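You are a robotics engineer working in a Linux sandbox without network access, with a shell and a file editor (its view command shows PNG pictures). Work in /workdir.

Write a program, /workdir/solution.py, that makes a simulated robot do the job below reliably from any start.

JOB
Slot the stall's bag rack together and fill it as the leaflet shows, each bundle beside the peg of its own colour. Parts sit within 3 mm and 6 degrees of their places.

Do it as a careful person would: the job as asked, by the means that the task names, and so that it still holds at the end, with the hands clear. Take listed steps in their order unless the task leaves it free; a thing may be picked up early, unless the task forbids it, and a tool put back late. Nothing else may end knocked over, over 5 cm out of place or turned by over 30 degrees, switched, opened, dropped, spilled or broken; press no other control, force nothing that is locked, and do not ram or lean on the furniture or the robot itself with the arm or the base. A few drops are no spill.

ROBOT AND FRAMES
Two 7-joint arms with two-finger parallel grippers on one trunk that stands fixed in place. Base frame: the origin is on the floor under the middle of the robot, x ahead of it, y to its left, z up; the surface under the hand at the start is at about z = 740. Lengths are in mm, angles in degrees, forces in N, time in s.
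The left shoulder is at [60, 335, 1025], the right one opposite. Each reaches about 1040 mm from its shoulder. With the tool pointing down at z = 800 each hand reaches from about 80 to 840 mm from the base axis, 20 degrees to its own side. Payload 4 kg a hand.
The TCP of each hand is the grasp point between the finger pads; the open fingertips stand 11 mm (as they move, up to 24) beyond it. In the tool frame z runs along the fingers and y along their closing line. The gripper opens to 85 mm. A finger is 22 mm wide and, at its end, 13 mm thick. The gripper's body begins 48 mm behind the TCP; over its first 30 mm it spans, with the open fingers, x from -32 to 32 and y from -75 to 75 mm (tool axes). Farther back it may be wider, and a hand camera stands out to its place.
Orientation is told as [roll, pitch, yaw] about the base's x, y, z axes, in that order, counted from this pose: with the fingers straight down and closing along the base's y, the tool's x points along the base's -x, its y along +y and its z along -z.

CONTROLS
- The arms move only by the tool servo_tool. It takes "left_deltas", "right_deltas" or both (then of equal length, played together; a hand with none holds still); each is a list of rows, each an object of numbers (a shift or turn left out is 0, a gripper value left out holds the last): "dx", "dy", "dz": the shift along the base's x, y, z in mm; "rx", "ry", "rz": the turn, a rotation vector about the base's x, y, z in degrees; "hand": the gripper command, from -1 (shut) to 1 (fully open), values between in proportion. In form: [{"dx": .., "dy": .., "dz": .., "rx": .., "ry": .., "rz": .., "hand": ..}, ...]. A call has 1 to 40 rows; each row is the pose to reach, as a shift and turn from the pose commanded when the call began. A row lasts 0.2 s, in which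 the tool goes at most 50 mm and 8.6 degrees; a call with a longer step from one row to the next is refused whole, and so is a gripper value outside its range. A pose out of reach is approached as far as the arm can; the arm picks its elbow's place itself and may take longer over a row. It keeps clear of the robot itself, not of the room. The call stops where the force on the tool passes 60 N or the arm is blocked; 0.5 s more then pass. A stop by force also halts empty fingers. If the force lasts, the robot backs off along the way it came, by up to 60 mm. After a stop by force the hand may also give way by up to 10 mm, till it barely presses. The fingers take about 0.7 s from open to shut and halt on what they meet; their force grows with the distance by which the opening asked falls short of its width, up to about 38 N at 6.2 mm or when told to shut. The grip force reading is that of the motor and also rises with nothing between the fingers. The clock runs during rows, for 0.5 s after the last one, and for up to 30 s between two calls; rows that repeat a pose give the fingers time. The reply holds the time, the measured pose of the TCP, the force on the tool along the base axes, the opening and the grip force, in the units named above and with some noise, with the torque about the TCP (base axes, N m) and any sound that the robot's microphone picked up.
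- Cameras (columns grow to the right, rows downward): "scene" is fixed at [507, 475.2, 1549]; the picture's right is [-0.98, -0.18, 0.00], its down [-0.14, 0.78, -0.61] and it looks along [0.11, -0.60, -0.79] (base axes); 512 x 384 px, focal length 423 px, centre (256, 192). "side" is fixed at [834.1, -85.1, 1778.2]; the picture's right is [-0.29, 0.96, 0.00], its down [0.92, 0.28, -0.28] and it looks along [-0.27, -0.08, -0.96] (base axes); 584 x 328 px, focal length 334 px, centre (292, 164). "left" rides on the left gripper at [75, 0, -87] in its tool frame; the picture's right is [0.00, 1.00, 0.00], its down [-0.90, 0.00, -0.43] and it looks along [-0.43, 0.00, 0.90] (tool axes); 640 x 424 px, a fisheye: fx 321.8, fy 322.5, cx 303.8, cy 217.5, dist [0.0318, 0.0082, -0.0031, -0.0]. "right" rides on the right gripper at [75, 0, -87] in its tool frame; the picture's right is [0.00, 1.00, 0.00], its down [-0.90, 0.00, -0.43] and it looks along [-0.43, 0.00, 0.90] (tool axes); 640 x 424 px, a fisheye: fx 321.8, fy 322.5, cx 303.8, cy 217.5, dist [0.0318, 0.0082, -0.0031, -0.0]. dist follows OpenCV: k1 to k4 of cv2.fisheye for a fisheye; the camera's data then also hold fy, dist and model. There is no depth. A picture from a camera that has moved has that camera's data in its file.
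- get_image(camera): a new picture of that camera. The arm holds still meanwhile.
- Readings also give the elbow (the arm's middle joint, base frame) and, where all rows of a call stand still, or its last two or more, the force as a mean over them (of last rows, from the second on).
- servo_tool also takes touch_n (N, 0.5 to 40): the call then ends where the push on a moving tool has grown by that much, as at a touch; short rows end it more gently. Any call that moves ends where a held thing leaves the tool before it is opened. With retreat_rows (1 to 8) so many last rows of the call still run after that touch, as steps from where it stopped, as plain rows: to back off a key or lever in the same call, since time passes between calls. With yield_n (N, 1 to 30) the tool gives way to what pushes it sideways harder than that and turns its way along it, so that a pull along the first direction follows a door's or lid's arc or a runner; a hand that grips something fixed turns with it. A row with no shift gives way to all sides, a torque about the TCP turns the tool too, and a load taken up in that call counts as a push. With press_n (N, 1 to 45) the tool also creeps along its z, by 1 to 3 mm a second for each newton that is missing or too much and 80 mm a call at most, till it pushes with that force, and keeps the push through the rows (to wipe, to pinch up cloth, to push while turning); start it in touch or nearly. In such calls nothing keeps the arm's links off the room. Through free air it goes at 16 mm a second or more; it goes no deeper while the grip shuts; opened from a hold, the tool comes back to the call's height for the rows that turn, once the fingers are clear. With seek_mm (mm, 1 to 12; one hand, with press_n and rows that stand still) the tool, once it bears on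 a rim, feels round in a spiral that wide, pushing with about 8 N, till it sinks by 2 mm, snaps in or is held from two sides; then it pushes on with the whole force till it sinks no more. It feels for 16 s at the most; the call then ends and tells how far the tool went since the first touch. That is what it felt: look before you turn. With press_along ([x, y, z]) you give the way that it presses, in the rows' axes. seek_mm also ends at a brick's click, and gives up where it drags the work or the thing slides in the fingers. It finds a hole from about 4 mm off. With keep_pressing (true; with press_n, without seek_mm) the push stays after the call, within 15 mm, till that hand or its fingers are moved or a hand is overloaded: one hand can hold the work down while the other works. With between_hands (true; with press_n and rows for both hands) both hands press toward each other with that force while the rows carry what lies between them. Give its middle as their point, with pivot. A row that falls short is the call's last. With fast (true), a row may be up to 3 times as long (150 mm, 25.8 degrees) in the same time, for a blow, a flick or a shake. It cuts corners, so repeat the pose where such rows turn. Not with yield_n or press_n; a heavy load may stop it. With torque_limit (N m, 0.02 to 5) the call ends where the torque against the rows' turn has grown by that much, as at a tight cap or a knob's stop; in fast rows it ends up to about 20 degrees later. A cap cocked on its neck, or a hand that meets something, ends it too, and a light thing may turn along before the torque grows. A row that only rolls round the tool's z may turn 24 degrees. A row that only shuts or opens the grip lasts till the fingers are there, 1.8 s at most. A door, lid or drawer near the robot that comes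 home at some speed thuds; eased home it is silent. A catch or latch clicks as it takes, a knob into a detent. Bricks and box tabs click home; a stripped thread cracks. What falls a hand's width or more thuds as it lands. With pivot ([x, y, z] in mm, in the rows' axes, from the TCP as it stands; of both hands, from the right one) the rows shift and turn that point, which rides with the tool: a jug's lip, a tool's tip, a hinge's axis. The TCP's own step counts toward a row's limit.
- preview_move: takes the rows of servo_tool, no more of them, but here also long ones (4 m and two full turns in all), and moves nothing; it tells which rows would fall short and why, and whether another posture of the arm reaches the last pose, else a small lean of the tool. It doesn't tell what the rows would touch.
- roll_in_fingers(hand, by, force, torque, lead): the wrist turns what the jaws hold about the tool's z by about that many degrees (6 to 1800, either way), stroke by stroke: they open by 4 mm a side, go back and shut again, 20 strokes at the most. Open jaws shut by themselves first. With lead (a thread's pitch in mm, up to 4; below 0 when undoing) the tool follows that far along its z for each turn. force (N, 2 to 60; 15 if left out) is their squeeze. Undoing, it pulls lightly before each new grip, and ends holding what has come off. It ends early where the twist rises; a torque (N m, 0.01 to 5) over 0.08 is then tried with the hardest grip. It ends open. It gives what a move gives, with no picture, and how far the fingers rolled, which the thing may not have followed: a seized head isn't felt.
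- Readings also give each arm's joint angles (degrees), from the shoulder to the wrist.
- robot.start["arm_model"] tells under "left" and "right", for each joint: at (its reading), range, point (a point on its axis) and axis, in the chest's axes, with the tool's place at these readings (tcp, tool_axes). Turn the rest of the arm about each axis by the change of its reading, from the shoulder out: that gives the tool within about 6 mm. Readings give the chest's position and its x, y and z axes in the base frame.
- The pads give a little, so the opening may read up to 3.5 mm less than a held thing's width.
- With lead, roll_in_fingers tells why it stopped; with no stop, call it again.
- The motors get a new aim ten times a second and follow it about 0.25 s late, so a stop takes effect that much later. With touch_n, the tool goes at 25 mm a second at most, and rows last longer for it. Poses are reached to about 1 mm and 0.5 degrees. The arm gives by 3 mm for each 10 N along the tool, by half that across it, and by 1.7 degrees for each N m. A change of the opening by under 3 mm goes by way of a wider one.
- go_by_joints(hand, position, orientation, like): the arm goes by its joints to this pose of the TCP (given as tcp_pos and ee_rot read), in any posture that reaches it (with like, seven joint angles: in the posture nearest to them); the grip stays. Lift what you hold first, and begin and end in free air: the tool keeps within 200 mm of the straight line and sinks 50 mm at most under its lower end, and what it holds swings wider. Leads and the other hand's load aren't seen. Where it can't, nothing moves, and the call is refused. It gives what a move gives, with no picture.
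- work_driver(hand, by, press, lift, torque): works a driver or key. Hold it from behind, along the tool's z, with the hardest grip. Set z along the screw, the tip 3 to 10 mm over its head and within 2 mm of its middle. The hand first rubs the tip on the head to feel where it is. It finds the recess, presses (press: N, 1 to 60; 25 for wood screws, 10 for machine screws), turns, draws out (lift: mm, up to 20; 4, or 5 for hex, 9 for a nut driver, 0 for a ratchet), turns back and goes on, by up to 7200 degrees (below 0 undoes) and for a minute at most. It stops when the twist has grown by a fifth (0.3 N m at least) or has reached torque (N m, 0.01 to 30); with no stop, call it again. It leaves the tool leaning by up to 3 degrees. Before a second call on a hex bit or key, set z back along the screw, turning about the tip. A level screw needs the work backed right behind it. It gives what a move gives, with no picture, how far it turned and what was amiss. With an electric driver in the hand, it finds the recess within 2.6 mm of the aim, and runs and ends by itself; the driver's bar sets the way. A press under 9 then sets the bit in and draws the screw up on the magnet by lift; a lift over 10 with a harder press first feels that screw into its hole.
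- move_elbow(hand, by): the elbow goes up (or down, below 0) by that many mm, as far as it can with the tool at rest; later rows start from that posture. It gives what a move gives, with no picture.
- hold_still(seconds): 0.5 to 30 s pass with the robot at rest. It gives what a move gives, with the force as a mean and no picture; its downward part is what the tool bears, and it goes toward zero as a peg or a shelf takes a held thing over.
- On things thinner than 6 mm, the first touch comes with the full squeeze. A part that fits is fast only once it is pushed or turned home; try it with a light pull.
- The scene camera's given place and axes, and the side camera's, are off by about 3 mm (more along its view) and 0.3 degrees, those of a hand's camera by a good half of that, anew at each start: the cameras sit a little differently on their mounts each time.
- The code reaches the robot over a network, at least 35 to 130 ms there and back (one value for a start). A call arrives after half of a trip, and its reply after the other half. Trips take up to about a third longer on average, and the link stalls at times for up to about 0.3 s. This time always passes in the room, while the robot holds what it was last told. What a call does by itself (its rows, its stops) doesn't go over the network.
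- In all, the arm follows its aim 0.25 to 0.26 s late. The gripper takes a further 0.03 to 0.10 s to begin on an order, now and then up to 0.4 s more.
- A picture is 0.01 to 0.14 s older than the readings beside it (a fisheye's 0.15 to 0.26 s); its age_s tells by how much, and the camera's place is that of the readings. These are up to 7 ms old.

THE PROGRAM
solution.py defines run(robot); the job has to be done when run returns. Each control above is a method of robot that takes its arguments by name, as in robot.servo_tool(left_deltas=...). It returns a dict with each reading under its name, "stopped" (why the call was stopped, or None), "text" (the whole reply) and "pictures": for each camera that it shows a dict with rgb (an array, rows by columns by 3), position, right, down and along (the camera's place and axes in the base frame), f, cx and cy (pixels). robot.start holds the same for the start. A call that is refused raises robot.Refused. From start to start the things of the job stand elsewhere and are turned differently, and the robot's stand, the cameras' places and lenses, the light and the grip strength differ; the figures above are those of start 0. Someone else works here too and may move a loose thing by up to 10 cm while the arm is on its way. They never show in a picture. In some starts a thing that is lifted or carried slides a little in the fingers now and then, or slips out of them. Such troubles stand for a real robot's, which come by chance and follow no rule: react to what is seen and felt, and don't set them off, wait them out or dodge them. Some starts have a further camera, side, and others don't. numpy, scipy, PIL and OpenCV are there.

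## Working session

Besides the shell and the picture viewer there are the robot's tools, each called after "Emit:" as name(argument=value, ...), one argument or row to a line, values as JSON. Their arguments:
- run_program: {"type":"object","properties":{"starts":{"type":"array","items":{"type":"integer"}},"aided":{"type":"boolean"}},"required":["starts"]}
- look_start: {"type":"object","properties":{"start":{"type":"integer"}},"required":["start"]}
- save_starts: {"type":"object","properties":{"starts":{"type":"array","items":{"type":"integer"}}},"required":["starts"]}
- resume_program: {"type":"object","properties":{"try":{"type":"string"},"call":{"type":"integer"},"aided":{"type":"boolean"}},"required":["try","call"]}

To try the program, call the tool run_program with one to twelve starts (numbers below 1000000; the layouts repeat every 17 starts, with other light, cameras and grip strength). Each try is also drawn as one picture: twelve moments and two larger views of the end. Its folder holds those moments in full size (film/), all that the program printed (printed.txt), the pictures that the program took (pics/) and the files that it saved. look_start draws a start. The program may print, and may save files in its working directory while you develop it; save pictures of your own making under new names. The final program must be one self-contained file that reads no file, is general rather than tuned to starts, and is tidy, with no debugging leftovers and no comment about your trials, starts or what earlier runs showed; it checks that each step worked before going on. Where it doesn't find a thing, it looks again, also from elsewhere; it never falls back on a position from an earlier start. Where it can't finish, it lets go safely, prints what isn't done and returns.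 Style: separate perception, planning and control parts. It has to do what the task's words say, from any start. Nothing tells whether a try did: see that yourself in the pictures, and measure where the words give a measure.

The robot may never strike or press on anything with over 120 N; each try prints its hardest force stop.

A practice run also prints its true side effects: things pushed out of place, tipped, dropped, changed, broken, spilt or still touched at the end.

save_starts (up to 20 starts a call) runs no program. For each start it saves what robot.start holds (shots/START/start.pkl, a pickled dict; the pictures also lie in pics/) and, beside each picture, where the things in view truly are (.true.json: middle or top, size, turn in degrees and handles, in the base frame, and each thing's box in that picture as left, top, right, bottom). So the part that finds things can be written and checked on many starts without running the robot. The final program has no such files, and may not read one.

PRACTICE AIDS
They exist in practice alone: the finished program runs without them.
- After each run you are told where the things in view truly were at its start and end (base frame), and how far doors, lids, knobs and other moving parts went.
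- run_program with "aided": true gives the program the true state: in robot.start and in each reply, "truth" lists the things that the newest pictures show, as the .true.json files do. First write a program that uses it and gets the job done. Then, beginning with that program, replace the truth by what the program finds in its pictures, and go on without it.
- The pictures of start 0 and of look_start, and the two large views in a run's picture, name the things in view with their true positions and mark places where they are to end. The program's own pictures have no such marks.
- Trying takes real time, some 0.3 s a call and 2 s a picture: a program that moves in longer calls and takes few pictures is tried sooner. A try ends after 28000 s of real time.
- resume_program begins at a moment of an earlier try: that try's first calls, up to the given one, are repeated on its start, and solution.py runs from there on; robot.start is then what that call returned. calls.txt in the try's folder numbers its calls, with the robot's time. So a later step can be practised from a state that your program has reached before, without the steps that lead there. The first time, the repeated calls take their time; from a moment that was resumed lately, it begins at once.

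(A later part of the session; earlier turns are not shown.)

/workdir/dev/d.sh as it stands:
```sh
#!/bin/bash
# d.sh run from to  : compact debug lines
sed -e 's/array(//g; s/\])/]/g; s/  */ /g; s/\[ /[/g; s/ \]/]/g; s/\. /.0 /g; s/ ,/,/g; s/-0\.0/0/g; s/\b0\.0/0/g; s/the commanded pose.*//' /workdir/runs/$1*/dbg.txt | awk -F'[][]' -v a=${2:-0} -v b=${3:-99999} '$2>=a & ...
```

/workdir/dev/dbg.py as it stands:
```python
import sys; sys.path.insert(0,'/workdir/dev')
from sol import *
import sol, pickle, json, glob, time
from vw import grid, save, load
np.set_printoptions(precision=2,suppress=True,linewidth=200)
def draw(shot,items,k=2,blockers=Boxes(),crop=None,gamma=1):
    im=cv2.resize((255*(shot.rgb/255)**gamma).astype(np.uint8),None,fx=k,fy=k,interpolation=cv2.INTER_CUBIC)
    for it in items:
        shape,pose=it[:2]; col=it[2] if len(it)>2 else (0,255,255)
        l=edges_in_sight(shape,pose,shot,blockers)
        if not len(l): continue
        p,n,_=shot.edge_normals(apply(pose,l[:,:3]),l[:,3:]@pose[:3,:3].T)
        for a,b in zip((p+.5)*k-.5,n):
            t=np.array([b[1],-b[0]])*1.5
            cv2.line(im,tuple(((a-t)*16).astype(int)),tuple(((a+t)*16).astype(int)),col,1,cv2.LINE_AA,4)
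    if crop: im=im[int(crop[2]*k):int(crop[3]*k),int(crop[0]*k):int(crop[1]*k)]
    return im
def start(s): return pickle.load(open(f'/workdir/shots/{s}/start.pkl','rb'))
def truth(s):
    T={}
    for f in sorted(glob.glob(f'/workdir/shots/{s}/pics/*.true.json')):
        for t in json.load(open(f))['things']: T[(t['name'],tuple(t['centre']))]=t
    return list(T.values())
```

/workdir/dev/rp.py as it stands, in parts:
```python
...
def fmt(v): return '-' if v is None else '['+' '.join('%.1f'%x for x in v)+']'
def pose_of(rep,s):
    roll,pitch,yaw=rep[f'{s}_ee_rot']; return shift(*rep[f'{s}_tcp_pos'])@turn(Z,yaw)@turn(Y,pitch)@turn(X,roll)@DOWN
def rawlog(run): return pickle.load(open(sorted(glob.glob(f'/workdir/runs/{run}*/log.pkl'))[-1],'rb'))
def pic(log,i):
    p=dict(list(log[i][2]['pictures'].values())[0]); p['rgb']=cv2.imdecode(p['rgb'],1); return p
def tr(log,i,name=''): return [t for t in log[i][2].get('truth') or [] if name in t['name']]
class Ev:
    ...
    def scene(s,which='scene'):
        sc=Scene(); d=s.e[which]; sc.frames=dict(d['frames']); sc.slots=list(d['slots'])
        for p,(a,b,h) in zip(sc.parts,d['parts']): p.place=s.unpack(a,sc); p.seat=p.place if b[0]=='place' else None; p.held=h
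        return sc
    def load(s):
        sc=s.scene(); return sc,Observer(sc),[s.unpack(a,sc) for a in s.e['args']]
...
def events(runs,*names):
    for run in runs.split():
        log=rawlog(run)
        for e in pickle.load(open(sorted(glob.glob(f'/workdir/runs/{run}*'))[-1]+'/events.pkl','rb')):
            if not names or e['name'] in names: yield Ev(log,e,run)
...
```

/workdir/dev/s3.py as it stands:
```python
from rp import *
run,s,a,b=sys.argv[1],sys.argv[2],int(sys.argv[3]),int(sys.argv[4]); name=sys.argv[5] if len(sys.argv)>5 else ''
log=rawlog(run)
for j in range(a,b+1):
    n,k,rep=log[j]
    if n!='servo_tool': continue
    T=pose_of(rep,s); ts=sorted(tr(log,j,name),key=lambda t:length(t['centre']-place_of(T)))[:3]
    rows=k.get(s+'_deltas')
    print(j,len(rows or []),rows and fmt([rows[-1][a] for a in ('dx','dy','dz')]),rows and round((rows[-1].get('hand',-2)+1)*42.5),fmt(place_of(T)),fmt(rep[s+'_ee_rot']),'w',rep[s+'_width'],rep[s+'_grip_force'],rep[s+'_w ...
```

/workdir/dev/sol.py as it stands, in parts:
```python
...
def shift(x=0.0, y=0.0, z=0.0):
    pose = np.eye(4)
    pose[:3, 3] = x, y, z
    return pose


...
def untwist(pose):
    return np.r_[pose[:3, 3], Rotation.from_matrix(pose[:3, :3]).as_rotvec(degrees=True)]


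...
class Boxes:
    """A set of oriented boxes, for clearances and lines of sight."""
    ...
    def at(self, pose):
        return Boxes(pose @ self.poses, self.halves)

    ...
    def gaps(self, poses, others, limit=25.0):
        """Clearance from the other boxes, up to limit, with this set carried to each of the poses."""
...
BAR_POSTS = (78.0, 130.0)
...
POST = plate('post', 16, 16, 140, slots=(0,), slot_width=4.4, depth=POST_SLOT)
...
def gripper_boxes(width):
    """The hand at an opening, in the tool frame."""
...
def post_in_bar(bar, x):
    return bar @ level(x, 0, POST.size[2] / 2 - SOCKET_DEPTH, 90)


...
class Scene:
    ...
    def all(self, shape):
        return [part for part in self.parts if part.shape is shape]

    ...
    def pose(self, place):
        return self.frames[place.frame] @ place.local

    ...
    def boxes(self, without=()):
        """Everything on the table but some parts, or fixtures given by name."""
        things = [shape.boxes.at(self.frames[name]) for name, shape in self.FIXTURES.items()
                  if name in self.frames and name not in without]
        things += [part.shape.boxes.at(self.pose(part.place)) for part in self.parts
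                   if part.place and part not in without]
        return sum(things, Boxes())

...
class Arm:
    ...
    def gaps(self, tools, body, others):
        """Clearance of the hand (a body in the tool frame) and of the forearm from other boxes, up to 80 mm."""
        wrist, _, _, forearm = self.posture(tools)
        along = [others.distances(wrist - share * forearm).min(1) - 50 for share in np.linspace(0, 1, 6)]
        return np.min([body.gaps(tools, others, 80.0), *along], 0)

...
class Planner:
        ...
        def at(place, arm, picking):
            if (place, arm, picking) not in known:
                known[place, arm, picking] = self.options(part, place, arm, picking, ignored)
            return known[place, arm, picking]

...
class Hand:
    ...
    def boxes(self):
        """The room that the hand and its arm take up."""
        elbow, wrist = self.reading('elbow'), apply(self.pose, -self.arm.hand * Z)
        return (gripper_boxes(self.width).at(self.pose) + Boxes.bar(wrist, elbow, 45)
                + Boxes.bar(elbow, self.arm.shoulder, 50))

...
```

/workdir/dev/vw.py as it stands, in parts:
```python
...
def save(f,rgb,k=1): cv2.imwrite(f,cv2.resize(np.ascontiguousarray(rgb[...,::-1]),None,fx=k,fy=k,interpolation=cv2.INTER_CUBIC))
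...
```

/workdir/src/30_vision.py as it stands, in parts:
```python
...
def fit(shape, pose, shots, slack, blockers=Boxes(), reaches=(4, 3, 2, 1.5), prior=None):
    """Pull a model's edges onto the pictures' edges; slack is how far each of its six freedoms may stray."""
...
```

Emit:
run_program(
  starts=[38,44,34,36,37,39,47],
  aided=true,
)

```text
start 38: the program ran to its end; ended at 1481 s after 740 calls; force stops 0; side effects: none; picture: runs/015_start38/film.png
truly, at the start (base frame, mm): rack base middle [589.0, 13.0, 751.0], turned -90.0 degrees; cross wall middle [460.0, 275.0, 778.0], turned -90.0 degrees; cross wall middle [500.0, 275.0, 778.0], turned -90.0 degrees; cross wall middle [540.0, 275.0, 778.0], turned -90.0 degrees; cross wall middle [580.0, 275.0, 778.0], turned -90.0 degrees; cross wall middle [620.0, 275.0, 778.0], turned -90.0 degrees; slotted side middle [660.0, 275.0, 780.0], turned -90.0 degrees; slotted side middle [700.0, 275.0, 780.0], turned -90.0 degrees; stall sign middle [742.0, 275.0, 781.0], turned -90.0 degrees; sign post middle [671.0, -170.0, 816.0], turned -90.0 degrees; sign post middle [723.0, -170.0, 816.0], turned -90.0 degrees; orange bag bundle middle [641.0, -307.0, 791.0], turned -119.0 degrees; orange marker peg middle [515.0, -170.0, 763.0], turned -90.0 degrees; purple bag bundle middle [445.0, -311.0, 791.0], turned -92.0 degrees; purple marker peg middle [623.0, -269.0, 749.0], turned -5.0 degrees; green bag bundle middle [871.0, -288.0, 791.0], turned -96.0 degrees
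truly, at the end (base frame, mm): rack base middle [588.0, 13.0, 751.0], turned -91.0 degrees; cross wall middle [576.0, 27.0, 794.0], turned 89.0 degrees; cross wall middle [624.0, 26.0, 794.0], turned -91.0 degrees; cross wall middle [528.0, 28.0, 794.0], turned -91.0 degrees; cross wall middle [479.0, 28.0, 794.0], turned -91.0 degrees; cross wall middle [672.0, 26.0, 794.0], turned 89.0 degrees; slotted side middle [574.0, -62.0, 782.0], turned -1.0 degrees; slotted side middle [577.0, 116.0, 782.0], turned -1.0 degrees; stall sign middle [707.0, 27.0, 885.0], turned -91.0 degrees; sign post middle [707.0, -34.0, 818.0], turned -91.0 degrees; sign post middle [708.0, 86.0, 818.0], turned -91.0 degrees; orange bag bundle middle [600.0, -291.0, 771.0], turned -120.0 degrees; orange marker peg middle [502.0, -93.0, 765.0], turned 179.0 degrees; purple bag bundle middle [445.0, -311.0, 791.0], turned -92.0 degrees; purple marker peg middle [620.0, -269.0, 749.0], turned -2.0 degrees; green bag bundle middle [884.0, -289.0, 791.0], turned -95.0 degrees
PLAN 6 [('bundle', 0, 0.95), ('bundle', 1, 0.2), ('bundle', 2, 0.4), ('bundle', 3, 0.6)]
OFF green peg [ 3.9  1.2  0.4  0.2  0.4 -0. ]
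Setback: the fingers missed the orange bundle
Setback: the fingers missed the orange bundle
GIVEN UP purple peg
GIVEN UP orange bundle
DROPPED red bundle row 23
LOST red bundle width 0.4 at [646.   5. 974.]
Setback: the red bundle slipped out
OFF red bundle [ 3.2 -1.6  0.2  0.4  0.  -0.4]
Setback: the fingers missed the red bundle
DROPPED red bundle row 7
LOST red bundle width 0.0 at [ 636.   22. 1061.]
Setback: the red bundle slipped out
GIVEN UP red bundle
Setback: the fingers missed the green bundle
Setback: the fingers missed the green bundle
Setback: the fingers missed the green bundle
Not done: ['green bundle', 'purple bundle']
real 2109 cpu 134 calls 741
rss 508

start 44: the program ran to its end; ended at 1416 s after 778 calls; force stops 0; side effects: none; picture: runs/015_start44/film.png
truly, at the start (base frame, mm): rack base middle [537.0, 14.0, 751.0], turned -91.0 degrees; cross wall middle [410.0, 275.0, 778.0], turned -90.0 degrees; cross wall middle [450.0, 275.0, 778.0], turned -90.0 degrees; cross wall middle [490.0, 275.0, 778.0], turned -90.0 degrees; cross wall middle [530.0, 275.0, 778.0], turned -90.0 degrees; cross wall middle [570.0, 275.0, 778.0], turned -90.0 degrees; slotted side middle [610.0, 275.0, 780.0], turned -90.0 degrees; slotted side middle [650.0, 275.0, 780.0], turned -90.0 degrees; stall sign middle [692.0, 275.0, 781.0], turned -90.0 degrees; sign post middle [621.0, -170.0, 816.0], turned -90.0 degrees; sign post middle [673.0, -170.0, 816.0], turned -90.0 degrees; orange bag bundle middle [571.0, -347.0, 791.0], turned -76.0 degrees; orange marker peg middle [465.0, -170.0, 763.0], turned -90.0 degrees; purple bag bundle middle [422.0, -334.0, 791.0], turned 104.0 degrees; purple marker peg middle [550.0, -130.0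, 749.0], turned -177.0 degrees; green bag bundle middle [700.0, -333.0, 791.0], turned -58.0 degrees
truly, at the end (base frame, mm): rack base middle [534.0, 15.0, 751.0], turned -92.0 degrees; cross wall middle [617.0, 28.0, 794.0], turned 89.0 degrees; cross wall middle [473.0, 32.0, 794.0], turned 89.0 degrees; cross wall middle [425.0, 34.0, 794.0], turned -92.0 degrees; cross wall middle [521.0, 31.0, 794.0], turned -92.0 degrees; cross wall middle [569.0, 30.0, 794.0], turned 89.0 degrees; slotted side middle [524.0, 119.0, 782.0], turned 178.0 degrees; slotted side middle [519.0, -57.0, 782.0], turned 178.0 degrees; stall sign middle [663.0, 167.0, 764.0], turned -71.0 degrees; sign post middle [569.0, -113.0, 796.0], turned -102.0 degrees; sign post middle [663.0, -170.0, 816.0], turned -90.0 degrees; orange bag bundle middle [571.0, -347.0, 791.0], turned -76.0 degrees; orange marker peg middle [446.0, -90.0, 765.0], turned -16.0 degrees; purple bag bundle middle [422.0, -334.0, 791.0], turned 104.0 degrees; purple marker peg middle [495.0, -91.0, 765.0], turned 80.0 degrees; green bag bundle middle [700.0, -333.0, 791.0], turned -58.0 degrees
PLAN 3 [('wall', 4, 0.95), ('post', 0, 0.1), ('post', 1, 0.6), ('sign', 0, 0.3), ('bundle', 0, 0.4)]
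DROPPED wall row 12
LOST wall width 0.0 at [426.  11. 918.]
Setback: the wall slipped out
GIVEN UP wall
Setback: the green peg is not where it was
LOST post width 0.0 at [ 669. -168.  895.]
Setback: the post slipped out
GIVEN UP post
Setback: the fingers met something on their way to the post
Setback: the fingers met something on their way to the post
DROPPED post row 1
LOST post width 0.0 at [ 618. -169.  985.]
Setback: the post slipped out
GIVEN UP post
DROPPED sign row 3
LOST sign width 0.0 at [666. 124. 944.]
Setback: the sign slipped out
GIVEN UP sign
DROPPED red bundle row 7
LOST red bundle width 0.0 at [555. 263. 937.]
Setback: the red bundle slipped out
Not done: ['red bundle', 'green bundle', 'purple bundle', 'orange bundle']
real 2028 cpu 140 calls 779
rss 449

start 34: the program ran to its end; ended at 796 s after 398 calls; force stops 0; side effects: none; picture: runs/015_start34/film.png
truly, at the start (base frame, mm): rack base middle [581.0, -138.0, 751.0], turned -90.0 degrees; cross wall middle [460.0, 125.0, 778.0], turned -90.0 degrees; cross wall middle [500.0, 125.0, 778.0], turned -90.0 degrees; cross wall middle [540.0, 125.0, 778.0], turned -90.0 degrees; cross wall middle [580.0, 125.0, 778.0], turned -90.0 degrees; cross wall middle [620.0, 125.0, 778.0], turned -90.0 degrees; slotted side middle [660.0, 125.0, 780.0], turned -90.0 degrees; slotted side middle [700.0, 125.0, 780.0], turned -90.0 degrees; stall sign middle [742.0, 125.0, 781.0], turned -90.0 degrees; sign post middle [671.0, -320.0, 816.0], turned -90.0 degrees; sign post middle [723.0, -320.0, 816.0], turned -90.0 degrees; orange bag bundle middle [604.0, -501.0, 791.0], turned -93.0 degrees; orange marker peg middle [515.0, -320.0, 763.0], turned -90.0 degrees; purple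 bag bundle middle [460.0, -493.0, 791.0], turned -70.0 degrees; purple marker peg middle [619.0, -320.0, 763.0], turned -90.0 degrees; green bag bundle middle [764.0, -421.0, 791.0], turned -26.0 degrees
truly, at the end (base frame, mm): rack base middle [581.0, -138.0, 751.0], turned -90.0 degrees; cross wall middle [572.0, -80.0, 802.0], turned -90.0 degrees; cross wall middle [519.0, 143.0, 783.0], turned -90.0 degrees; cross wall middle [543.0, 125.0, 778.0], turned -90.0 degrees; cross wall middle [664.0, -123.0, 794.0], turned 90.0 degrees; cross wall middle [616.0, -123.0, 794.0], turned -90.0 degrees; slotted side middle [568.0, -212.0, 782.0], turned 0.0 degrees; slotted side middle [568.0, -35.0, 782.0], turned 180.0 degrees; stall sign middle [742.0, 125.0, 781.0], turned -90.0 degrees; sign post middle [671.0, -320.0, 816.0], turned -90.0 degrees; sign post middle [723.0, -320.0, 816.0], turned -90.0 degrees; orange bag bundle middle [604.0, -501.0, 791.0], turned -93.0 degrees; orange marker peg middle [515.0, -320.0, 763.0], turned -90.0 degrees; purple bag bundle middle [460.0, -493.0, 791.0], turned -70.0 degrees; purple marker peg middle [619.0, -320.0, 763.0], turned -90.0 degrees; green bag bundle middle [764.0, -421.0, 791.0], turned -26.0 degrees
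PLAN 2 [('wall', 2, 0.7), ('wall', 3, 0.15), ('wall', 4, 0.35), ('post', 0, 0.2)]
DROPPED wall row 8
LOST wall width 0.0 at [ 570. -103.  935.]
Setback: the wall slipped out
GIVEN UP wall
DROPPED wall row 1
LOST wall width 0.0 at [503. 127. 916.]
Setback: the wall slipped out
GIVEN UP wall
Setback: the fingers met something on their way to the wall
Setback: the fingers met something on their way to the wall
Setback: the fingers met something on their way to the wall
Setback: the fingers met something on their way to the wall
Setback: the fingers met something on their way to the wall
Setback: the fingers met something on their way to the wall
Not done: ['wall', 'red peg', 'green peg', 'purple peg', 'orange peg', 'post', 'post', 'sign', 'red bundle', 'green bundle', 'purple bundle', 'orange bundle']
real 1048 cpu 101 calls 399
rss 435

start 36: the program ran to its end; ended at 399 s after 197 calls; force stops 0; side effects: none; picture: runs/015_start36/film.png
truly, at the start (base frame, mm): rack base middle [477.0, -128.0, 751.0], turned -90.0 degrees; cross wall middle [360.0, 125.0, 778.0], turned -90.0 degrees; cross wall middle [400.0, 125.0, 778.0], turned -90.0 degrees; cross wall middle [440.0, 125.0, 778.0], turned -90.0 degrees; cross wall middle [480.0, 125.0, 778.0], turned -90.0 degrees; cross wall middle [520.0, 125.0, 778.0], turned -90.0 degrees; slotted side middle [560.0, 125.0, 780.0], turned -90.0 degrees; slotted side middle [600.0, 125.0, 780.0], turned -90.0 degrees; stall sign middle [642.0, 125.0, 781.0], turned -90.0 degrees; sign post middle [571.0, -320.0, 816.0], turned -90.0 degrees; sign post middle [623.0, -320.0, 816.0], turned -90.0 degrees; orange bag bundle middle [551.0, -462.0, 791.0], turned -90.0 degrees; orange marker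 peg middle [443.0, -427.0, 757.0], turned -77.0 degrees; purple bag bundle middle [377.0, -504.0, 791.0], turned 86.0 degrees; purple marker peg middle [519.0, -320.0, 763.0], turned -90.0 degrees; green bag bundle middle [665.0, -452.0, 791.0], turned 126.0 degrees
truly, at the end (base frame, mm): rack base middle [477.0, -128.0, 751.0], turned -90.0 degrees; cross wall middle [565.0, -96.0, 771.0], turned 74.0 degrees; cross wall middle [400.0, 125.0, 778.0], turned -90.0 degrees; cross wall middle [438.0, 125.0, 778.0], turned -90.0 degrees; cross wall middle [477.0, 125.0, 778.0], turned -90.0 degrees; cross wall middle [501.0, 89.0, 785.0], turned -90.0 degrees; slotted side middle [560.0, 131.0, 780.0], turned -90.0 degrees; slotted side middle [479.0, -83.0, 765.0], turned -32.0 degrees; stall sign middle [642.0, 125.0, 781.0], turned -90.0 degrees; sign post middle [571.0, -320.0, 816.0], turned -90.0 degrees; sign post middle [623.0, -320.0, 816.0], turned -90.0 degrees; orange bag bundle middle [551.0, -462.0, 791.0], turned -90.0 degrees; orange marker peg middle [443.0, -427.0, 757.0], turned -77.0 degrees; purple bag bundle middle [377.0, -504.0, 791.0], turned 86.0 degrees; purple marker peg middle [519.0, -320.0, 763.0], turned -90.0 degrees; green bag bundle middle [665.0, -452.0, 791.0], turned 126.0 degrees
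PLAN 0 [('side', 0, 0.1), ('side', 1, 0.5), ('wall', 0, 0.3), ('wall', 0, 0.9)]
DROPPED side row 2
LOST side width 0.1 at [552.  64. 915.]
Setback: the side slipped out
GIVEN UP side
DROPPED side row 10
LOST side width 0.0 at [ 519. -123.  919.]
Setback: the side slipped out
Setback: the left hand fell short
Setback: no way was found to bring the side into the rack
GIVEN UP side
DROPPED wall row 3
LOST wall width 0.0 at [539.  26. 892.]
Setback: the wall slipped out
GIVEN UP wall
Setback: the fingers met something on their way to the wall
Setback: the right hand fell short
DROPPED wall row 4
LOST wall width 0.0 at [560. -94. 929.]
Setback: the wall slipped out
Not done: ['wall', 'wall', 'wall', 'wall', 'red peg', 'green peg', 'purple peg', 'orange peg', 'post', 'post', 'sign', 'red bundle', 'green bundle', 'purple bundle', 'orange bundle']
real 527 cpu 51 calls 198
rss 347

start 37: the program ran to its end; ended at 635 s after 325 calls; force stops 0; side effects: none; picture: runs/015_start37/film.png
truly, at the start (base frame, mm): rack base middle [533.0, 59.0, 751.0], turned -94.0 degrees; cross wall middle [410.0, 325.0, 778.0], turned -90.0 degrees; cross wall middle [450.0, 325.0, 778.0], turned -90.0 degrees; cross wall middle [490.0, 325.0, 778.0], turned -90.0 degrees; cross wall middle [530.0, 325.0, 778.0], turned -90.0 degrees; cross wall middle [570.0, 325.0, 778.0], turned -90.0 degrees; slotted side middle [610.0, 325.0, 780.0], turned -90.0 degrees; slotted side middle [650.0, 325.0, 780.0], turned -90.0 degrees; stall sign middle [692.0, 325.0, 781.0], turned -90.0 degrees; sign post middle [621.0, -120.0, 816.0], turned -90.0 degrees; sign post middle [673.0, -120.0, 816.0], turned -90.0 degrees; orange bag bundle middle [610.0, -249.0,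 791.0], turned 36.0 degrees; orange marker peg middle [465.0, -120.0, 763.0], turned -90.0 degrees; purple bag bundle middle [423.0, -255.0, 791.0], turned -90.0 degrees; purple marker peg middle [569.0, -120.0, 763.0], turned -90.0 degrees; green bag bundle middle [784.0, -231.0, 791.0], turned -91.0 degrees
truly, at the end (base frame, mm): rack base middle [533.0, 59.0, 751.0], turned -94.0 degrees; cross wall middle [410.0, 325.0, 778.0], turned -90.0 degrees; cross wall middle [450.0, 325.0, 778.0], turned -90.0 degrees; cross wall middle [490.0, 325.0, 778.0], turned -90.0 degrees; cross wall middle [549.0, 311.0, 783.0], turned -90.0 degrees; cross wall middle [573.0, 325.0, 778.0], turned -90.0 degrees; slotted side middle [528.0, 164.0, 782.0], turned -4.0 degrees; slotted side middle [514.0, -14.0, 782.0], turned 176.0 degrees; stall sign middle [692.0, 325.0, 781.0], turned -90.0 degrees; sign post middle [621.0, -120.0, 816.0], turned -90.0 degrees; sign post middle [673.0, -120.0, 816.0], turned -90.0 degrees; orange bag bundle middle [610.0, -249.0, 791.0], turned 36.0 degrees; orange marker peg middle [465.0, -120.0, 763.0], turned -90.0 degrees; purple bag bundle middle [423.0, -255.0, 791.0], turned -90.0 degrees; purple marker peg middle [569.0, -120.0, 763.0], turned -90.0 degrees; green bag bundle middle [784.0, -231.0, 791.0], turned -91.0 degrees
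PLAN 1 [('wall', 0, 0.1), ('wall', 1, 0.5), ('wall', 2, 0.2), ('wall', 3, 0.95)]
DROPPED wall row 3
LOST wall width 0.1 at [537. 284. 914.]
Setback: the wall slipped out
GIVEN UP wall
Setback: the fingers met something on their way to the wall
Setback: the fingers met something on their way to the wall
Setback: the fingers met something on their way to the wall
Setback: the fingers met something on their way to the wall
Setback: the fingers met something on their way to the wall
Setback: the fingers met something on their way to the wall
Setback: the fingers met something on their way to the wall
Not done: ['wall', 'wall', 'wall', 'wall', 'red peg', 'green peg', 'purple peg', 'orange peg', 'post', 'post', 'sign', 'red bundle', 'green bundle', 'purple bundle', 'orange bundle']
real 827 cpu 98 calls 326
rss 431

start 39: the program ran to its end; ended at 1169 s after 597 calls; force stops 0; side effects: none; picture: runs/015_start39/film.png
truly, at the start (base frame, mm): rack base middle [425.0, 19.0, 751.0], turned -90.0 degrees; cross wall middle [310.0, 275.0, 778.0], turned -90.0 degrees; cross wall middle [350.0, 275.0, 778.0], turned -90.0 degrees; cross wall middle [390.0, 275.0, 778.0], turned -90.0 degrees; cross wall middle [430.0, 275.0, 778.0], turned -90.0 degrees; cross wall middle [470.0, 275.0, 778.0], turned -90.0 degrees; slotted side middle [510.0, 275.0, 780.0], turned -90.0 degrees; slotted side middle [550.0, 275.0, 780.0], turned -90.0 degrees; stall sign middle [592.0, 275.0, 781.0], turned -90.0 degrees; sign post middle [521.0, -170.0, 816.0], turned -90.0 degrees; sign post middle [573.0, -170.0, 816.0], turned -90.0 degrees; orange bag bundle middle [477.0, -344.0, 791.0], turned -72.0 degrees; orange marker peg middle [380.0, -139.0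, 757.0], turned 114.0 degrees; purple bag bundle middle [300.0, -316.0, 791.0], turned -79.0 degrees; purple marker peg middle [469.0, -170.0, 763.0], turned -90.0 degrees; green bag bundle middle [644.0, -294.0, 791.0], turned -40.0 degrees
truly, at the end (base frame, mm): rack base middle [421.0, 18.0, 751.0], turned -92.0 degrees; cross wall middle [312.0, 37.0, 794.0], turned -92.0 degrees; cross wall middle [360.0, 36.0, 794.0], turned -92.0 degrees; cross wall middle [408.0, 34.0, 794.0], turned -92.0 degrees; cross wall middle [504.0, 32.0, 794.0], turned 88.0 degrees; cross wall middle [456.0, 33.0, 794.0], turned -92.0 degrees; slotted side middle [405.0, -54.0, 782.0], turned 178.0 degrees; slotted side middle [410.0, 123.0, 782.0], turned -2.0 degrees; stall sign middle [574.0, 176.0, 746.0], turned -10.0 degrees; sign post middle [542.0, 90.0, 818.0], turned -92.0 degrees; sign post middle [539.0, -30.0, 818.0], turned 88.0 degrees; orange bag bundle middle [403.0, -343.0, 757.0], turned -52.0 degrees; orange marker peg middle [333.0, -86.0, 765.0], turned -67.0 degrees; purple bag bundle middle [412.0, -37.0, 843.0], turned -92.0 degrees; purple marker peg middle [381.0, -87.0, 765.0], turned 44.0 degrees; green bag bundle middle [551.0, -111.0, 797.0], turned 8.0 degrees
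PLAN 5 [('sign', 0, 0.7), ('bundle', 0, 0.1), ('bundle', 1, 0.5), ('bundle', 2, 0.75), ('bundle', 3, 0.3)]
DROPPED sign row 23
LOST sign width 0.0 at [555. 102. 979.]
Setback: the sign slipped out
GIVEN UP sign
DROPPED red bundle row 3
LOST red bundle width 0.0 at [ 389. -344. 1012.]
Setback: the red bundle slipped out
DROPPED green bundle row 15
LOST green bundle width 0.0 at [ 527. -112. 1012.]
Setback: the green bundle slipped out
GIVEN UP green bundle
DROPPED purple bundle row 12
LOST purple bundle width 0.0 at [383.  33. 971.]
Setback: the purple bundle slipped out
GIVEN UP purple bundle
DROPPED orange bundle row 9
LOST orange bundle width 0.0 at [ 444. -251.  998.]
Setback: the orange bundle slipped out
GIVEN UP orange bundle
CRASH Traceback (most recent call last):
  File "solution.py", line 2093, in run
    _run(rec)
    ~~~~^^^^^
  File "solution.py", line 2029, in run
    Job(robot).do()
    ~~~~~~~~~~~~~^^
  File "solution.py", line 2014, in do
    self.debug_hook()  # DBG
    ~~~~~~~~~~~~~~~^^
  File "solution.py", line 2165, in debug_hook
    if not DROP['plan'] and DROP['plan'] is not None: raise RuntimeError('STOP')
                                                      ^^^^^^^^^^^^^^^^^^^^^^^^^^
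RuntimeError: STOP

real 1806 cpu 126 calls 598
rss 481

start 47: the program ran to its end; ended at 980 s after 514 calls; force stops 0; side effects: none; picture: runs/015_start47/film.png
truly, at the start (base frame, mm): rack base middle [543.0, -54.0, 751.0], turned 90.0 degrees; cross wall middle [360.0, 225.0, 778.0], turned -90.0 degrees; cross wall middle [400.0, 225.0, 778.0], turned -90.0 degrees; cross wall middle [440.0, 225.0, 778.0], turned -90.0 degrees; cross wall middle [480.0, 222.0, 778.0], turned -89.0 degrees; cross wall middle [520.0, 225.0, 778.0], turned -90.0 degrees; slotted side middle [560.0, 225.0, 780.0], turned -90.0 degrees; slotted side middle [600.0, 225.0, 780.0], turned -90.0 degrees; stall sign middle [642.0, 225.0, 781.0], turned -90.0 degrees; sign post middle [571.0, -220.0, 816.0], turned -90.0 degrees; sign post middle [623.0, -220.0, 816.0], turned -90.0 degrees; orange bag bundle middle [513.0, -357.0, 791.0], turned -91.0 degrees; orange marker peg middle [415.0, -220.0, 763.0], turned -90.0 degrees; purple bag bundle middle [388.0, -381.0, 791.0], turned -94.0 degrees; purple marker peg middle [519.0, -220.0, 763.0], turned -90.0 degrees; green bag bundle middle [750.0, -295.0, 791.0], turned 174.0 degrees
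truly, at the end (base frame, mm): rack base middle [543.0, -54.0, 751.0], turned 90.0 degrees; cross wall middle [461.0, -69.0, 794.0], turned 90.0 degrees; cross wall middle [556.0, -69.0, 794.0], turned 90.0 degrees; cross wall middle [508.0, -69.0, 794.0], turned -90.0 degrees; cross wall middle [604.0, -68.0, 794.0], turned 90.0 degrees; cross wall middle [652.0, -68.0, 794.0], turned 90.0 degrees; slotted side middle [556.0, 20.0, 782.0], turned -180.0 degrees; slotted side middle [557.0, -157.0, 782.0], turned 0.0 degrees; stall sign middle [642.0, 225.0, 781.0], turned -90.0 degrees; sign post middle [571.0, -231.0, 816.0], turned -90.0 degrees; sign post middle [623.0, -220.0, 816.0], turned -90.0 degrees; orange bag bundle middle [513.0, -357.0, 791.0], turned -91.0 degrees; orange marker peg middle [628.0, 53.0, 765.0], turned -89.0 degrees; purple bag bundle middle [388.0, -381.0, 791.0], turned -94.0 degrees; purple marker peg middle [519.0, -220.0, 763.0], turned -90.0 degrees; green bag bundle middle [750.0, -295.0, 791.0], turned 174.0 degrees
PLAN 4 [('post', 0, 0.5), ('post', 1, 0.95), ('sign', 0, 0.1), ('bundle', 0, 0.2), ('bundle', 1, 0.6)]
Setback: the fingers met something on their way to the purple peg
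GIVEN UP post
Setback: the fingers met something on their way to the purple peg
Setback: the fingers met something on their way to the purple peg
Setback: the fingers met something on their way to the purple peg
Setback: the fingers met something on their way to the purple peg
Setback: the fingers met something on their way to the purple peg
Setback: the fingers met something on their way to the purple peg
Setback: the fingers met something on their way to the purple peg
Not done: ['purple peg', 'post', 'sign', 'red bundle', 'green bundle', 'purple bundle', 'orange bundle']
real 1371 cpu 110 calls 515
rss 396
```

```bash
cd /workdir/dev; export OMP_NUM_THREADS=1; ./d.sh 015_start47 | grep -B9 -A3 -m2 "Setback" | cut -c1-150; ./d.sh 015_start38 | grep -B5 "Setback: the fingers missed" | cut -c1-150 | head -60
```

```text
[265] register [(0.89, 106, [-1.5, -1.8, 0.4, 0.1]), (0.88, 102, [0.9, -3.0, 0.2, 0.1])]
[265] in hand red peg 43 (0.81, [0.2, -0.2, -0.]) (0.83, [-0.5, 0.3, -6.6]) 
[265] home True [-0.7 -1.1 1.7 0.1 0.3 0.2]
[266] servo right [0 0.1 -14.7 0 0 -0.] [-0.3 0.6 0.] stopped in row 5 (right hand): the force on the tool changed by as much as was asked; the 
[270] register [(0.86, 162, [0.9, 1.1, -0.1, -0.]), (0.79, 217, [2.7, -1.6, -0.4, 0.1])]
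[270] verify red peg 0.96 79 [-0.6 0.1 0.3 -0.2 -1.2 0.]
[270] MOVE purple peg right rack [122.0 -24.0 10.] 5 drop 0 t 518.1
[273] confirm purple peg (1.0, 36, [-1.0, -2.4, 0, 0, 0, 0.])
[275] servo right [-4.9 -0.4 -52.7 0.3 -0.2 0.] [0.4 -0.5 2.3] stopped in row 4 (right hand): the force on the tool changed by as much as was asked; t
[276] Setback: the fingers met something on their way to the purple peg
[300] confirm purple peg (0.74, 173, [4.1, 1.8, 0.5, 0, 0, 0.])
[300] confirm orange peg (0.74, 201, [3.8, 0.6, 0.2, 0, 0, 0.])
[300] confirm sign (0.8, 471, [0.8, 0.1, -0.5, 1.8, 0.1, -0.3])
[300] confirm red bundle (0.72, 653, [0.7, -0.4, 0.5, -0.1, 0.1, -0.3])
[300] confirm green bundle (0.72, 823, [0.4, -0.6, 0.8, 0, 0.1, -0.1])
[300] confirm purple bundle (0.72, 613, [1.0, -1.2, 0.6, 0.1, -0.2, -0.3])
[300] confirm orange bundle (0.71, 800, [0.7, -0.8, 0.4, -0.3, -0.1, -0.1])
[300] missing ['post'] ['table', 'rack', 'leaflet', 'bar', 'stand']
[300] GIVEN UP post
[300] MOVE purple peg right rack [122.0 -24.0 10.] 6 drop 0 t 571.5
[302] confirm purple peg (1.0, 34, [-0.8, 0, 0, 0, 0, -0.])
[304] servo right [3.8 1.6 -52.6 -0.2 0.1 -0.1] [-0.9 -1.2 0.8] stopped in row 4 (right hand): the force on the tool changed by as much as was asked; 
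[305] Setback: the fingers met something on their way to the purple peg
[330] confirm purple peg (0.83, 166, [0.1, 0.1, 0.1, 0, 0, 0.])
[330] confirm orange peg (0.85, 199, [-0.6, -0.2, 0.2, 0, 0, 0.])
[330] confirm post (0.77, 317, [-0.3, -0.2, -0.3, -0.2, 0, -0.5])
[74] confirm orange bundle (0.78, 88, [-0.8, -2.5, 0.1, 0, 0.1, -0.6])
[75] servo left [-1.0 3.4 0.7 -0.1 -0.2 -0.2] [0.7 -0.3 0.3] 
[77] servo left [1.7 -1.3 -4.6 -0.1 0.1 -0.4] [-1.6 1.3 3.5] 
[77] width 40.9
[79] servo left [-3.0 -2.0 6.2 0.5 -0.1 0.5] [0 -0.5 -0.3] 
[79] Setback: the fingers missed the orange bundle
--
[157] MOVE orange bundle left table [720.0 470.0 792.] 29 drop 0 t 308.8
[160] confirm orange bundle (0.77, 88, [-0.9, -1.8, 0, -0.1, 0.1, -0.9])
[163] servo left [-0.2 -1.5 -5.6 0.1 -0.2 -0.1] [-0.5 1.1 7.] 
[163] width 40.9
[165] servo left [-1.8 2.4 7.2 -0.1 0.2 -0.1] [0.1 -0.1 0.2] 
[165] Setback: the fingers missed the orange bundle
--
[593] OFF red bundle [3.2 -1.6 0.2 0.4 0 -0.4]
[593] missing [] ['table', 'rack', 'leaflet', 'bar', 'stand']
[593] MOVE red bundle left rack [0 72.0 52.] 36 drop 30.0 t 1180.8
[596] confirm red bundle (0.73, 73, [1.6, 0, 0.1, 0.1, 0, -0.1])
[599] width 38.2
[601] Setback: the fingers missed the red bundle
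--
[668] MOVE green bundle right rack [0 24.0 52.] 19 drop 0 t 1329.8
[670] confirm green bundle (0.73, 101, [0.9, 0.8, 0, -0.2, 0, -0.4])
[673] servo right [0.1 -1.7 -5.0 0.1 -0.1 -0.] [-0.5 -0.8 4.8] 
[673] width 40.1
[675] servo right [-1.0 0.5 4.5 0 0 -0.] [-0.6 0.8 -0.5] 
[675] Setback: the fingers missed the green bundle
--
[700] confirm green bundle (0.74, 89, [0.4, 1.5, 0.1, -0.1, 0, -1.])
[702] servo right [4.3 1.1 0.3 -0.2 0 0.1] [0.8 0.6 0.3] 
[703] servo right [0.3 2.7 -6.4 0.2 0.1 0.3] [-1.8 -0.7 6.2] 
[703] width 40.0
[705] servo right [-0.3 -3.5 7.6 -0.1 0 -0.] [1.1 0.6 0.6] 
[705] Setback: the fingers missed the green bundle
--
[730] MOVE green bundle right rack [0 24.0 52.] 21 drop 0 t 1449.5
[733] confirm green bundle (0.75, 130, [1.4, 0.1, 0.2, 0.2, 0.1, -0.7])
[736] servo right [-0.4 -1.4 -5.8 0.2 0 0.2] [-0.7 -1.0 4.2] 
[736] width 40.5
[738] servo right [0.3 1.6 4.9 0.2 0 -0.] [-0.1 -0.5 0.1] 
[738] Setback: the fingers missed the green bundle
```

```bash
cd /workdir/dev; export OMP_NUM_THREADS=1; python3 s3.py 015_start47 right 271 276 '' | cut -c1-250; python3 s3.py 015_start47 right 301 305 '' | cut -c1-250;  python3 s3.py 015_start38 left 75 79 bundle | cut -c1-250;  python3 s3.py 015_start38 left 597 601 bundle | cut -c1-250; python3 s3.py 015_start38 right 671 675 green | cut -c1-250; python3 - <<'EOF'
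from rp import *
log=rawlog('015_start47'); a=pic(log,273)['rgb']; b=pic(log,302)['rgb']
save('../v/a.png',np.hstack([a,b]))
EOF
```

```text
271 23 [24.3 -194.9 47.3] 32 [508.4 -139.7 882.8] [-2.9 -1.9 134.0] w 32.6 0.1 [0.2, 0.5, 0.6] [('side', 557, -157, 782, 1), ('wall', 508, -69, 794, 1), ('wall', 461, -69, 794, 0)] 
272 11 [10.4 -85.0 0.8] 32 [518.9 -224.2 882.5] [-0.2 -5.2 75.0] w 32.6 0.0 [-0.3, -0.1, -0.3] [('post', 571, -231, 816, 10), (' peg', 519, -220, 763, 0), ('post', 623, -220, 816, 0)] 
274 3 [-1.2 -2.5 -3.0] -42 [516.9 -226.4 880.2] [-0.2 -5.2 75.0] w 32.6 0.1 [-0.3, 0.3, -0.4] [('post', 571, -231, 816, 10), (' peg', 519, -220, 763, 0), ('post', 623, -220, 816, 0)] 
275 15 [0.1 -0.1 -57.4] -42 [517.7 -226.9 875.5] [-0.3 -5.2 75.0] w 32.6 0.6 [0.4, -0.5, 2.3] [('post', 571, -230, 816, 10), (' peg', 519, -220, 763, 0), ('post', 623, -220, 816, 0)]  the force on the tool changed by as muc
276 12 [0.0 0.0 40.0] -42 [517.0 -226.6 915.4] [-0.2 -5.2 75.0] w 32.6 0.0 [-0.5, 0.1, 0.4] [('post', 571, -231, 816, 10), ('post', 623, -220, 816, 0), (' peg', 519, -220, 763, 0)] 
301 7 [55.4 58.8 -107.3] 32 [518.3 -224.3 881.2] [-0.2 5.0 -104.6] w 31.8 0.1 [0.2, 0.0, -0.6] [('post', 571, -231, 816, 10), (' peg', 519, -220, 763, 0), ('post', 623, -220, 816, 0)] 
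303 3 [-0.7 -0.3 -3.0] -42 [518.4 -225.3 880.7] [-0.2 5.0 -104.6] w 31.8 0.1 [0.4, -0.4, -0.3] [('post', 571, -231, 816, 10), (' peg', 519, -220, 763, 0), ('post', 623, -220, 816, 0)] 
304 15 [-0.1 -0.1 -56.6] -42 [519.2 -226.8 876.0] [0.2 5.1 -104.7] w 31.8 0.0 [-0.9, -1.2, 0.8] [('post', 571, -230, 816, 9), (' peg', 519, -220, 763, 0), ('post', 623, -220, 816, 0)]  the force on the tool changed by as muc
305 12 [-0.0 -0.0 40.0] -42 [517.8 -226.9 915.8] [0.2 5.1 -104.7] w 31.8 0.0 [0.0, -0.2, 0.6] [('post', 571, -231, 816, 10), ('post', 623, -220, 816, 0), (' peg', 519, -220, 763, 0)] 
75 3 [2.5 -2.0 -3.0] -42 [643.4 -277.7 877.7] [-22.6 22.3 51.8] w 68.4 0.1 [0.7, -0.3, 0.3] [('ndle', 641, -307, 791, 0), ('ndle', 445, -311, 791, 0), ('ndle', 871, -288, 791, 0)] 
76 12 [2.1 -2.0 -41.5] -42 [645.1 -279.2 836.7] [-22.8 22.7 51.1] w 68.4 0.0 [-0.5, 0.4, -0.6] [('ndle', 641, -307, 791, 0), ('ndle', 445, -311, 791, 0), ('ndle', 871, -288, 791, 0)] 
77 2 [0.0 0.0 0.0] 0 [645.0 -278.9 841.5] [-22.5 22.8 51.7] w 40.9 23.0 [-1.6, 1.3, 3.5] [('ndle', 639, -306, 792, 4), ('ndle', 445, -311, 791, 0), ('ndle', 871, -288, 791, 0)] 
78 2 [0.0 0.0 0.0] 68 [643.9 -278.9 843.0] [-22.1 22.6 51.7] w 68.7 0.1 [1.1, 0.8, -0.6] [('ndle', 644, -309, 791, 0), ('ndle', 445, -311, 791, 0), ('ndle', 871, -288, 791, 0)] 
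79 14 [0.0 0.0 50.0] -42 [648.3 -280.9 886.5] [-23.0 22.4 51.3] w 68.7 0.1 [0.0, -0.5, -0.3] [('ndle', 644, -309, 791, 0), ('ndle', 445, -311, 791, 0), ('ndle', 871, -288, 791, 0)] 
597 3 [-0.4 -1.9 -3.0] -42 [636.3 21.8 901.1] [-14.4 -0.2 89.0] w 68.0 0.1 [0.1, -0.2, 0.5] [('ndle', 600, -291, 771, 90), ('ndle', 445, -311, 791, 0), ('ndle', 871, -288, 791, 0)] 
598 12 [0.0 -0.2 -41.5] -42 [635.8 19.4 860.5] [-14.4 -0.2 89.0] w 68.0 0.0 [-1.1, 1.0, -0.3] [('ndle', 600, -291, 771, 90), ('ndle', 445, -311, 791, 0), ('ndle', 871, -288, 791, 0)] 
599 2 [0.0 0.0 0.0] 0 [637.5 19.7 862.8] [-14.6 0.2 89.2] w 38.2 24.2 [0.7, 0.8, 4.0] [('ndle', 600, -291, 771, 90), ('ndle', 445, -311, 791, 0), ('ndle', 871, -288, 791, 0)] 
600 2 [0.0 0.0 0.0] 68 [637.1 20.4 860.6] [-14.6 0.2 89.2] w 68.2 0.1 [0.1, -0.5, 0.3] [('ndle', 600, -291, 771, 90), ('ndle', 445, -311, 791, 0), ('ndle', 871, -288, 791, 0)] 
601 14 [-0.0 0.0 50.0] -42 [637.0 20.9 910.4] [-14.6 0.2 89.2] w 68.2 0.1 [0.0, 0.1, 0.5] [('ndle', 600, -291, 771, 90), ('ndle', 445, -311, 791, 0), ('ndle', 871, -288, 791, 0)] 
671 3 [-0.7 0.8 -3.0] -42 [860.2 -284.3 879.5] [-20.8 0.2 84.2] w 68.4 0.1 [0.4, 0.1, -0.2] [('ndle', 871, -288, 791, 0)] 
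672 12 [-0.2 -0.2 -44.1] -42 [859.2 -284.9 834.8] [-21.0 -0.3 83.7] w 68.4 0.1 [-0.1, -0.4, 0.2] [('ndle', 871, -288, 791, 0)] 
673 2 [0.0 0.0 0.0] 0 [859.1 -285.4 840.7] [-21.1 -0.2 84.0] w 40.1 23.7 [-0.5, -0.8, 4.8] [('ndle', 867, -287, 793, 5)] 
674 2 [0.0 0.0 0.0] 68 [859.4 -285.6 840.5] [-21.1 -0.2 84.0] w 68.4 0.2 [0.7, -0.3, 0.5] [('ndle', 879, -288, 791, 0)] 
675 14 [-0.0 0.0 50.0] -42 [860.5 -284.6 886.2] [-21.1 -0.2 84.0] w 68.4 0.0 [-0.6, 0.8, -0.5] [('ndle', 879, -288, 791, 0)] 
```

View /workdir/v/a.png

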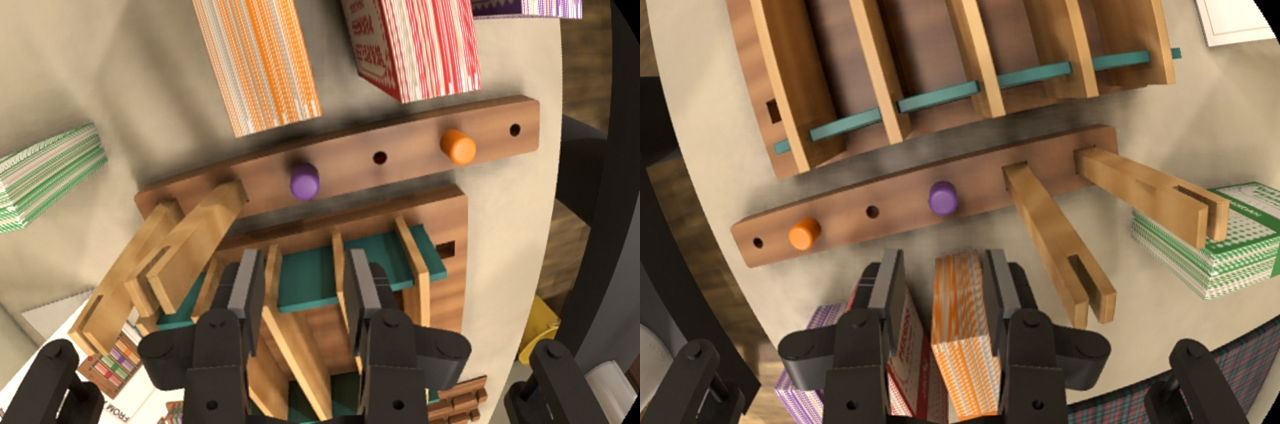

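```bash
cd /workdir/dev; export OMP_NUM_THREADS=1; python3 - <<'EOF'
from rp import *
log=rawlog('015_start47'); last=None
for i in range(len(log)):
    ts=[t for t in tr(log,i,'post') if t['centre'][0]<600]
    if ts and ts[0]['tilt']!=last and i<280: last=ts[0]['tilt']; r=log[i][2]; print(i,log[i][0],ts[0]['centre'],last,r.get('right_tcp_pos'),r.get('right_ee_rot'),r.get('left_tcp_pos'),r.get('left_ee_rot'))
for ev in events('015_start47','confirm'):
    if ev.i==273:
        sc,ob,(part,shots)=ev.load()
        for p in sc.all(POST): print(p.place.frame,untwist(sc.pose(p.place)).round(1))
        T=pose_of(log[274][2],'right'); 
        for dz in (0,-5,-40,-90): 
            g=gripper_boxes(32); print(dz,[round(float(Boxes(g.poses[k:k+1],g.halves[k:k+1]).gaps((shift(z=dz)@T)[None],POST.boxes.at(sc.pose(sc.all(POST)[0].place)))[0])) for k in range(len(g.poses))])
EOF
./d.sh 015_start47 | grep "MOVE" | sed -n 7,12p
```

```text
0 start [571.0, -220.0, 816.0] 0 [515.4, -174.4, 1020.3] [0.1, 0.1, 0.1] [492.1, 229.9, 1061.2] [0.0, 0.0, 0.0]
81 servo_tool [571.0, -231.0, 816.0] 10 [429.4, -461.3, 1030.0] [0.2, 0.0, 160.2] [520.2, 200.9, 840.3] [-0.7, -10.0, 89.6]
[181] MOVE wall left rack [0 96.0 32.] 7 drop 0 t 370.1
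[208] MOVE green peg right rack [122.0 24.0 10.] 5 drop 0 t 416.2
[238] MOVE red peg right rack [122.0 72.0 10.] 5 drop 0 t 464.0
[270] MOVE purple peg right rack [122.0 -24.0 10.] 5 drop 0 t 518.1
[300] MOVE purple peg right rack [122.0 -24.0 10.] 6 drop 0 t 571.5
[330] MOVE purple peg right rack [122.0 -24.0 10.] 6 drop 0 t 628.5Traceback (most recent call last):
  File "<stdin>", line 9, in <module>
AttributeError: 'NoneType' object has no attribute 'frame'
```

```bash
cd /workdir/dev; export OMP_NUM_THREADS=1; ./d.sh 015_start47 0 85 | grep "missing\|MOVE\|servo"; python3 - <<'EOF'
from rp import *
log=rawlog('015_start47')
for i in range(20,83):
    ts=[t for t in tr(log,i,'post') if t['centre'][0]<600]; r=log[i][2]
    if log[i][0]=='servo_tool' and 'right_deltas' in log[i][1] and i>48: print(i,ts and ts[0]['tilt'],r.get('right_tcp_pos'),r.get('right_ee_rot'),len(log[i][1]['right_deltas']))
for ev in events('015_start47 011_start27','find_missing'):
    if ev.i<30:
        sc,ob,args=ev.load(); shots=args[0]; sc=ev.scene('after')
        for p in sc.all(POST): p.place=None
        for x in BAR_POSTS:
            pose=post_in_bar(sc.frames['bar'],x)
            m=fit(POST,pose,shots,np.array([3,3,.5,.3,.3,.5]),sc.boxes()); print(ev.run,x,m.support,m.count,fmt(untwist(m.pose)[:3]),[round(fit(POST,pose,[s],np.array([3,3,.5,.3,.3,.5]),sc.boxes()).support,2) for s in shots])
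        print(untwist(sc.frames['bar']),[t['centre'] for t in tr(ev.log,0,'post')])
EOF
```

```text
[23] missing ['post', 'post'] ['table', 'rack', 'leaflet', 'bar', 'stand']
[23] MOVE side left rack [88.0 0 20.] 6 drop 0 t 46.3
[42] servo left [0.5 0.9 -13.0 0.2 0.1 -0.1] [-0.9 -0.6 -0.6] stopped in row 10 (left hand): the force on the tool changed by as much as was asked; the 
[45] servo left [0.2 0.3 -15.0 0 0 0.] [-1.0 0 0.5] stopped in row 5 (left hand): the force on the tool changed by as much as was asked; the c
[49] MOVE side right rack [-88.0 0 20.] 14 drop 0 t 103.9
[66] servo right [-7.6 0.5 -20.3 -0.1 -0.5 -0.] [-0.9 -0.2 -0.4] stopped in row 7 (right hand): the force on the tool changed by as much as was asked; the 
[67] servo right [4.8 -1.9 11.1 -1.0 2.6 0.2] [0.3 0.3 0.2] stopped in row 3 (right hand): it sank and bears again, or is held from two sides; the com
[70] servo right [-4.6 0.3 -14.3 0.1 0 -0.] [-0.8 -0.2 0.7] stopped in row 5 (right hand): the force on the tool changed by as much as was asked; the 
[74] MOVE wall left rack [0 -96.0 32.] 9 drop 0 t 155.2
51 0 [596.9, 197.0, 883.7] [-2.4, -19.9, 91.0] 16
53 0 [596.7, 193.5, 881.6] [-3.6, -20.2, 90.8] 3
54 0 [599.4, 195.8, 818.9] [-3.6, -20.2, 90.8] 16
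55 0 [597.6, 194.4, 819.7] [-3.3, -20.2, 90.9] 2
56 0 [599.3, 195.3, 844.0] [-3.6, -20.2, 90.8] 8
57 0 [585.6, -159.6, 886.8] [0.0, -20.0, -179.5] 24
59 0 [586.2, -158.1, 886.1] [0.0, -20.0, -179.6] 3
62 0 [586.7, -158.6, 852.4] [0.0, -20.0, -179.6] 10
65 0 [586.0, -157.4, 840.3] [0.0, -19.9, 180.0] 4
66 0 [585.4, -158.0, 832.0] [-0.1, -20.5, -180.0] 14
67 0 [586.0, -156.1, 819.9] [1.0, -17.9, 179.8] 3
70 0 [586.0, -156.2, 819.9] [0.9, -17.9, 179.8] 10
71 0 [586.0, -156.2, 819.9] [0.9, -17.9, 179.8] 2
72 0 [586.0, -156.1, 865.0] [0.9, -17.9, 179.8] 13
81 10 [429.4, -461.3, 1030.0] [0.2, 0.0, 160.2] 13
015_start47 78.0 0.3612167300380228 263 [576.1 -218.6 815.6] [0.0, 0.0, 0.82, 0.0, 0.37, 0.0, 0.56, 0.24, 0.95, 0.73, 0.7]
015_start47 130.0 0.31901840490797545 326 [626.8 -219.1 815.6] [0.0, 0.0, 0.8, 0.0, 0.34, 0.0, 0.52, 0.29, 0.61, 0.71, 0.67]
[ 497.26 -219.4   759.62    0.     -0.     -0.06] [[571.0, -220.0, 816.0], [623.0, -220.0, 816.0]]
011_start27 78.0 0.3993610223642173 313 [621.8 -169.3 814.9] [0.0, 0.0, 0.9, 0.0, 0.76, 0.45, 0.62, 0.78, 0.65, 0.53, 0.94]
011_start27 130.0 0.48563218390804597 348 [674.1 -169.7 814.9] [0.0, 0.0, 0.89, 0.0, 0.78, 0.5, 0.0, 0.82, 0.32, 0.39, 0.8]
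[ 544.83 -169.15  758.98    0.     -0.      0.07] [[621.0, -170.0, 816.0], [673.0, -170.0, 816.0]]
```

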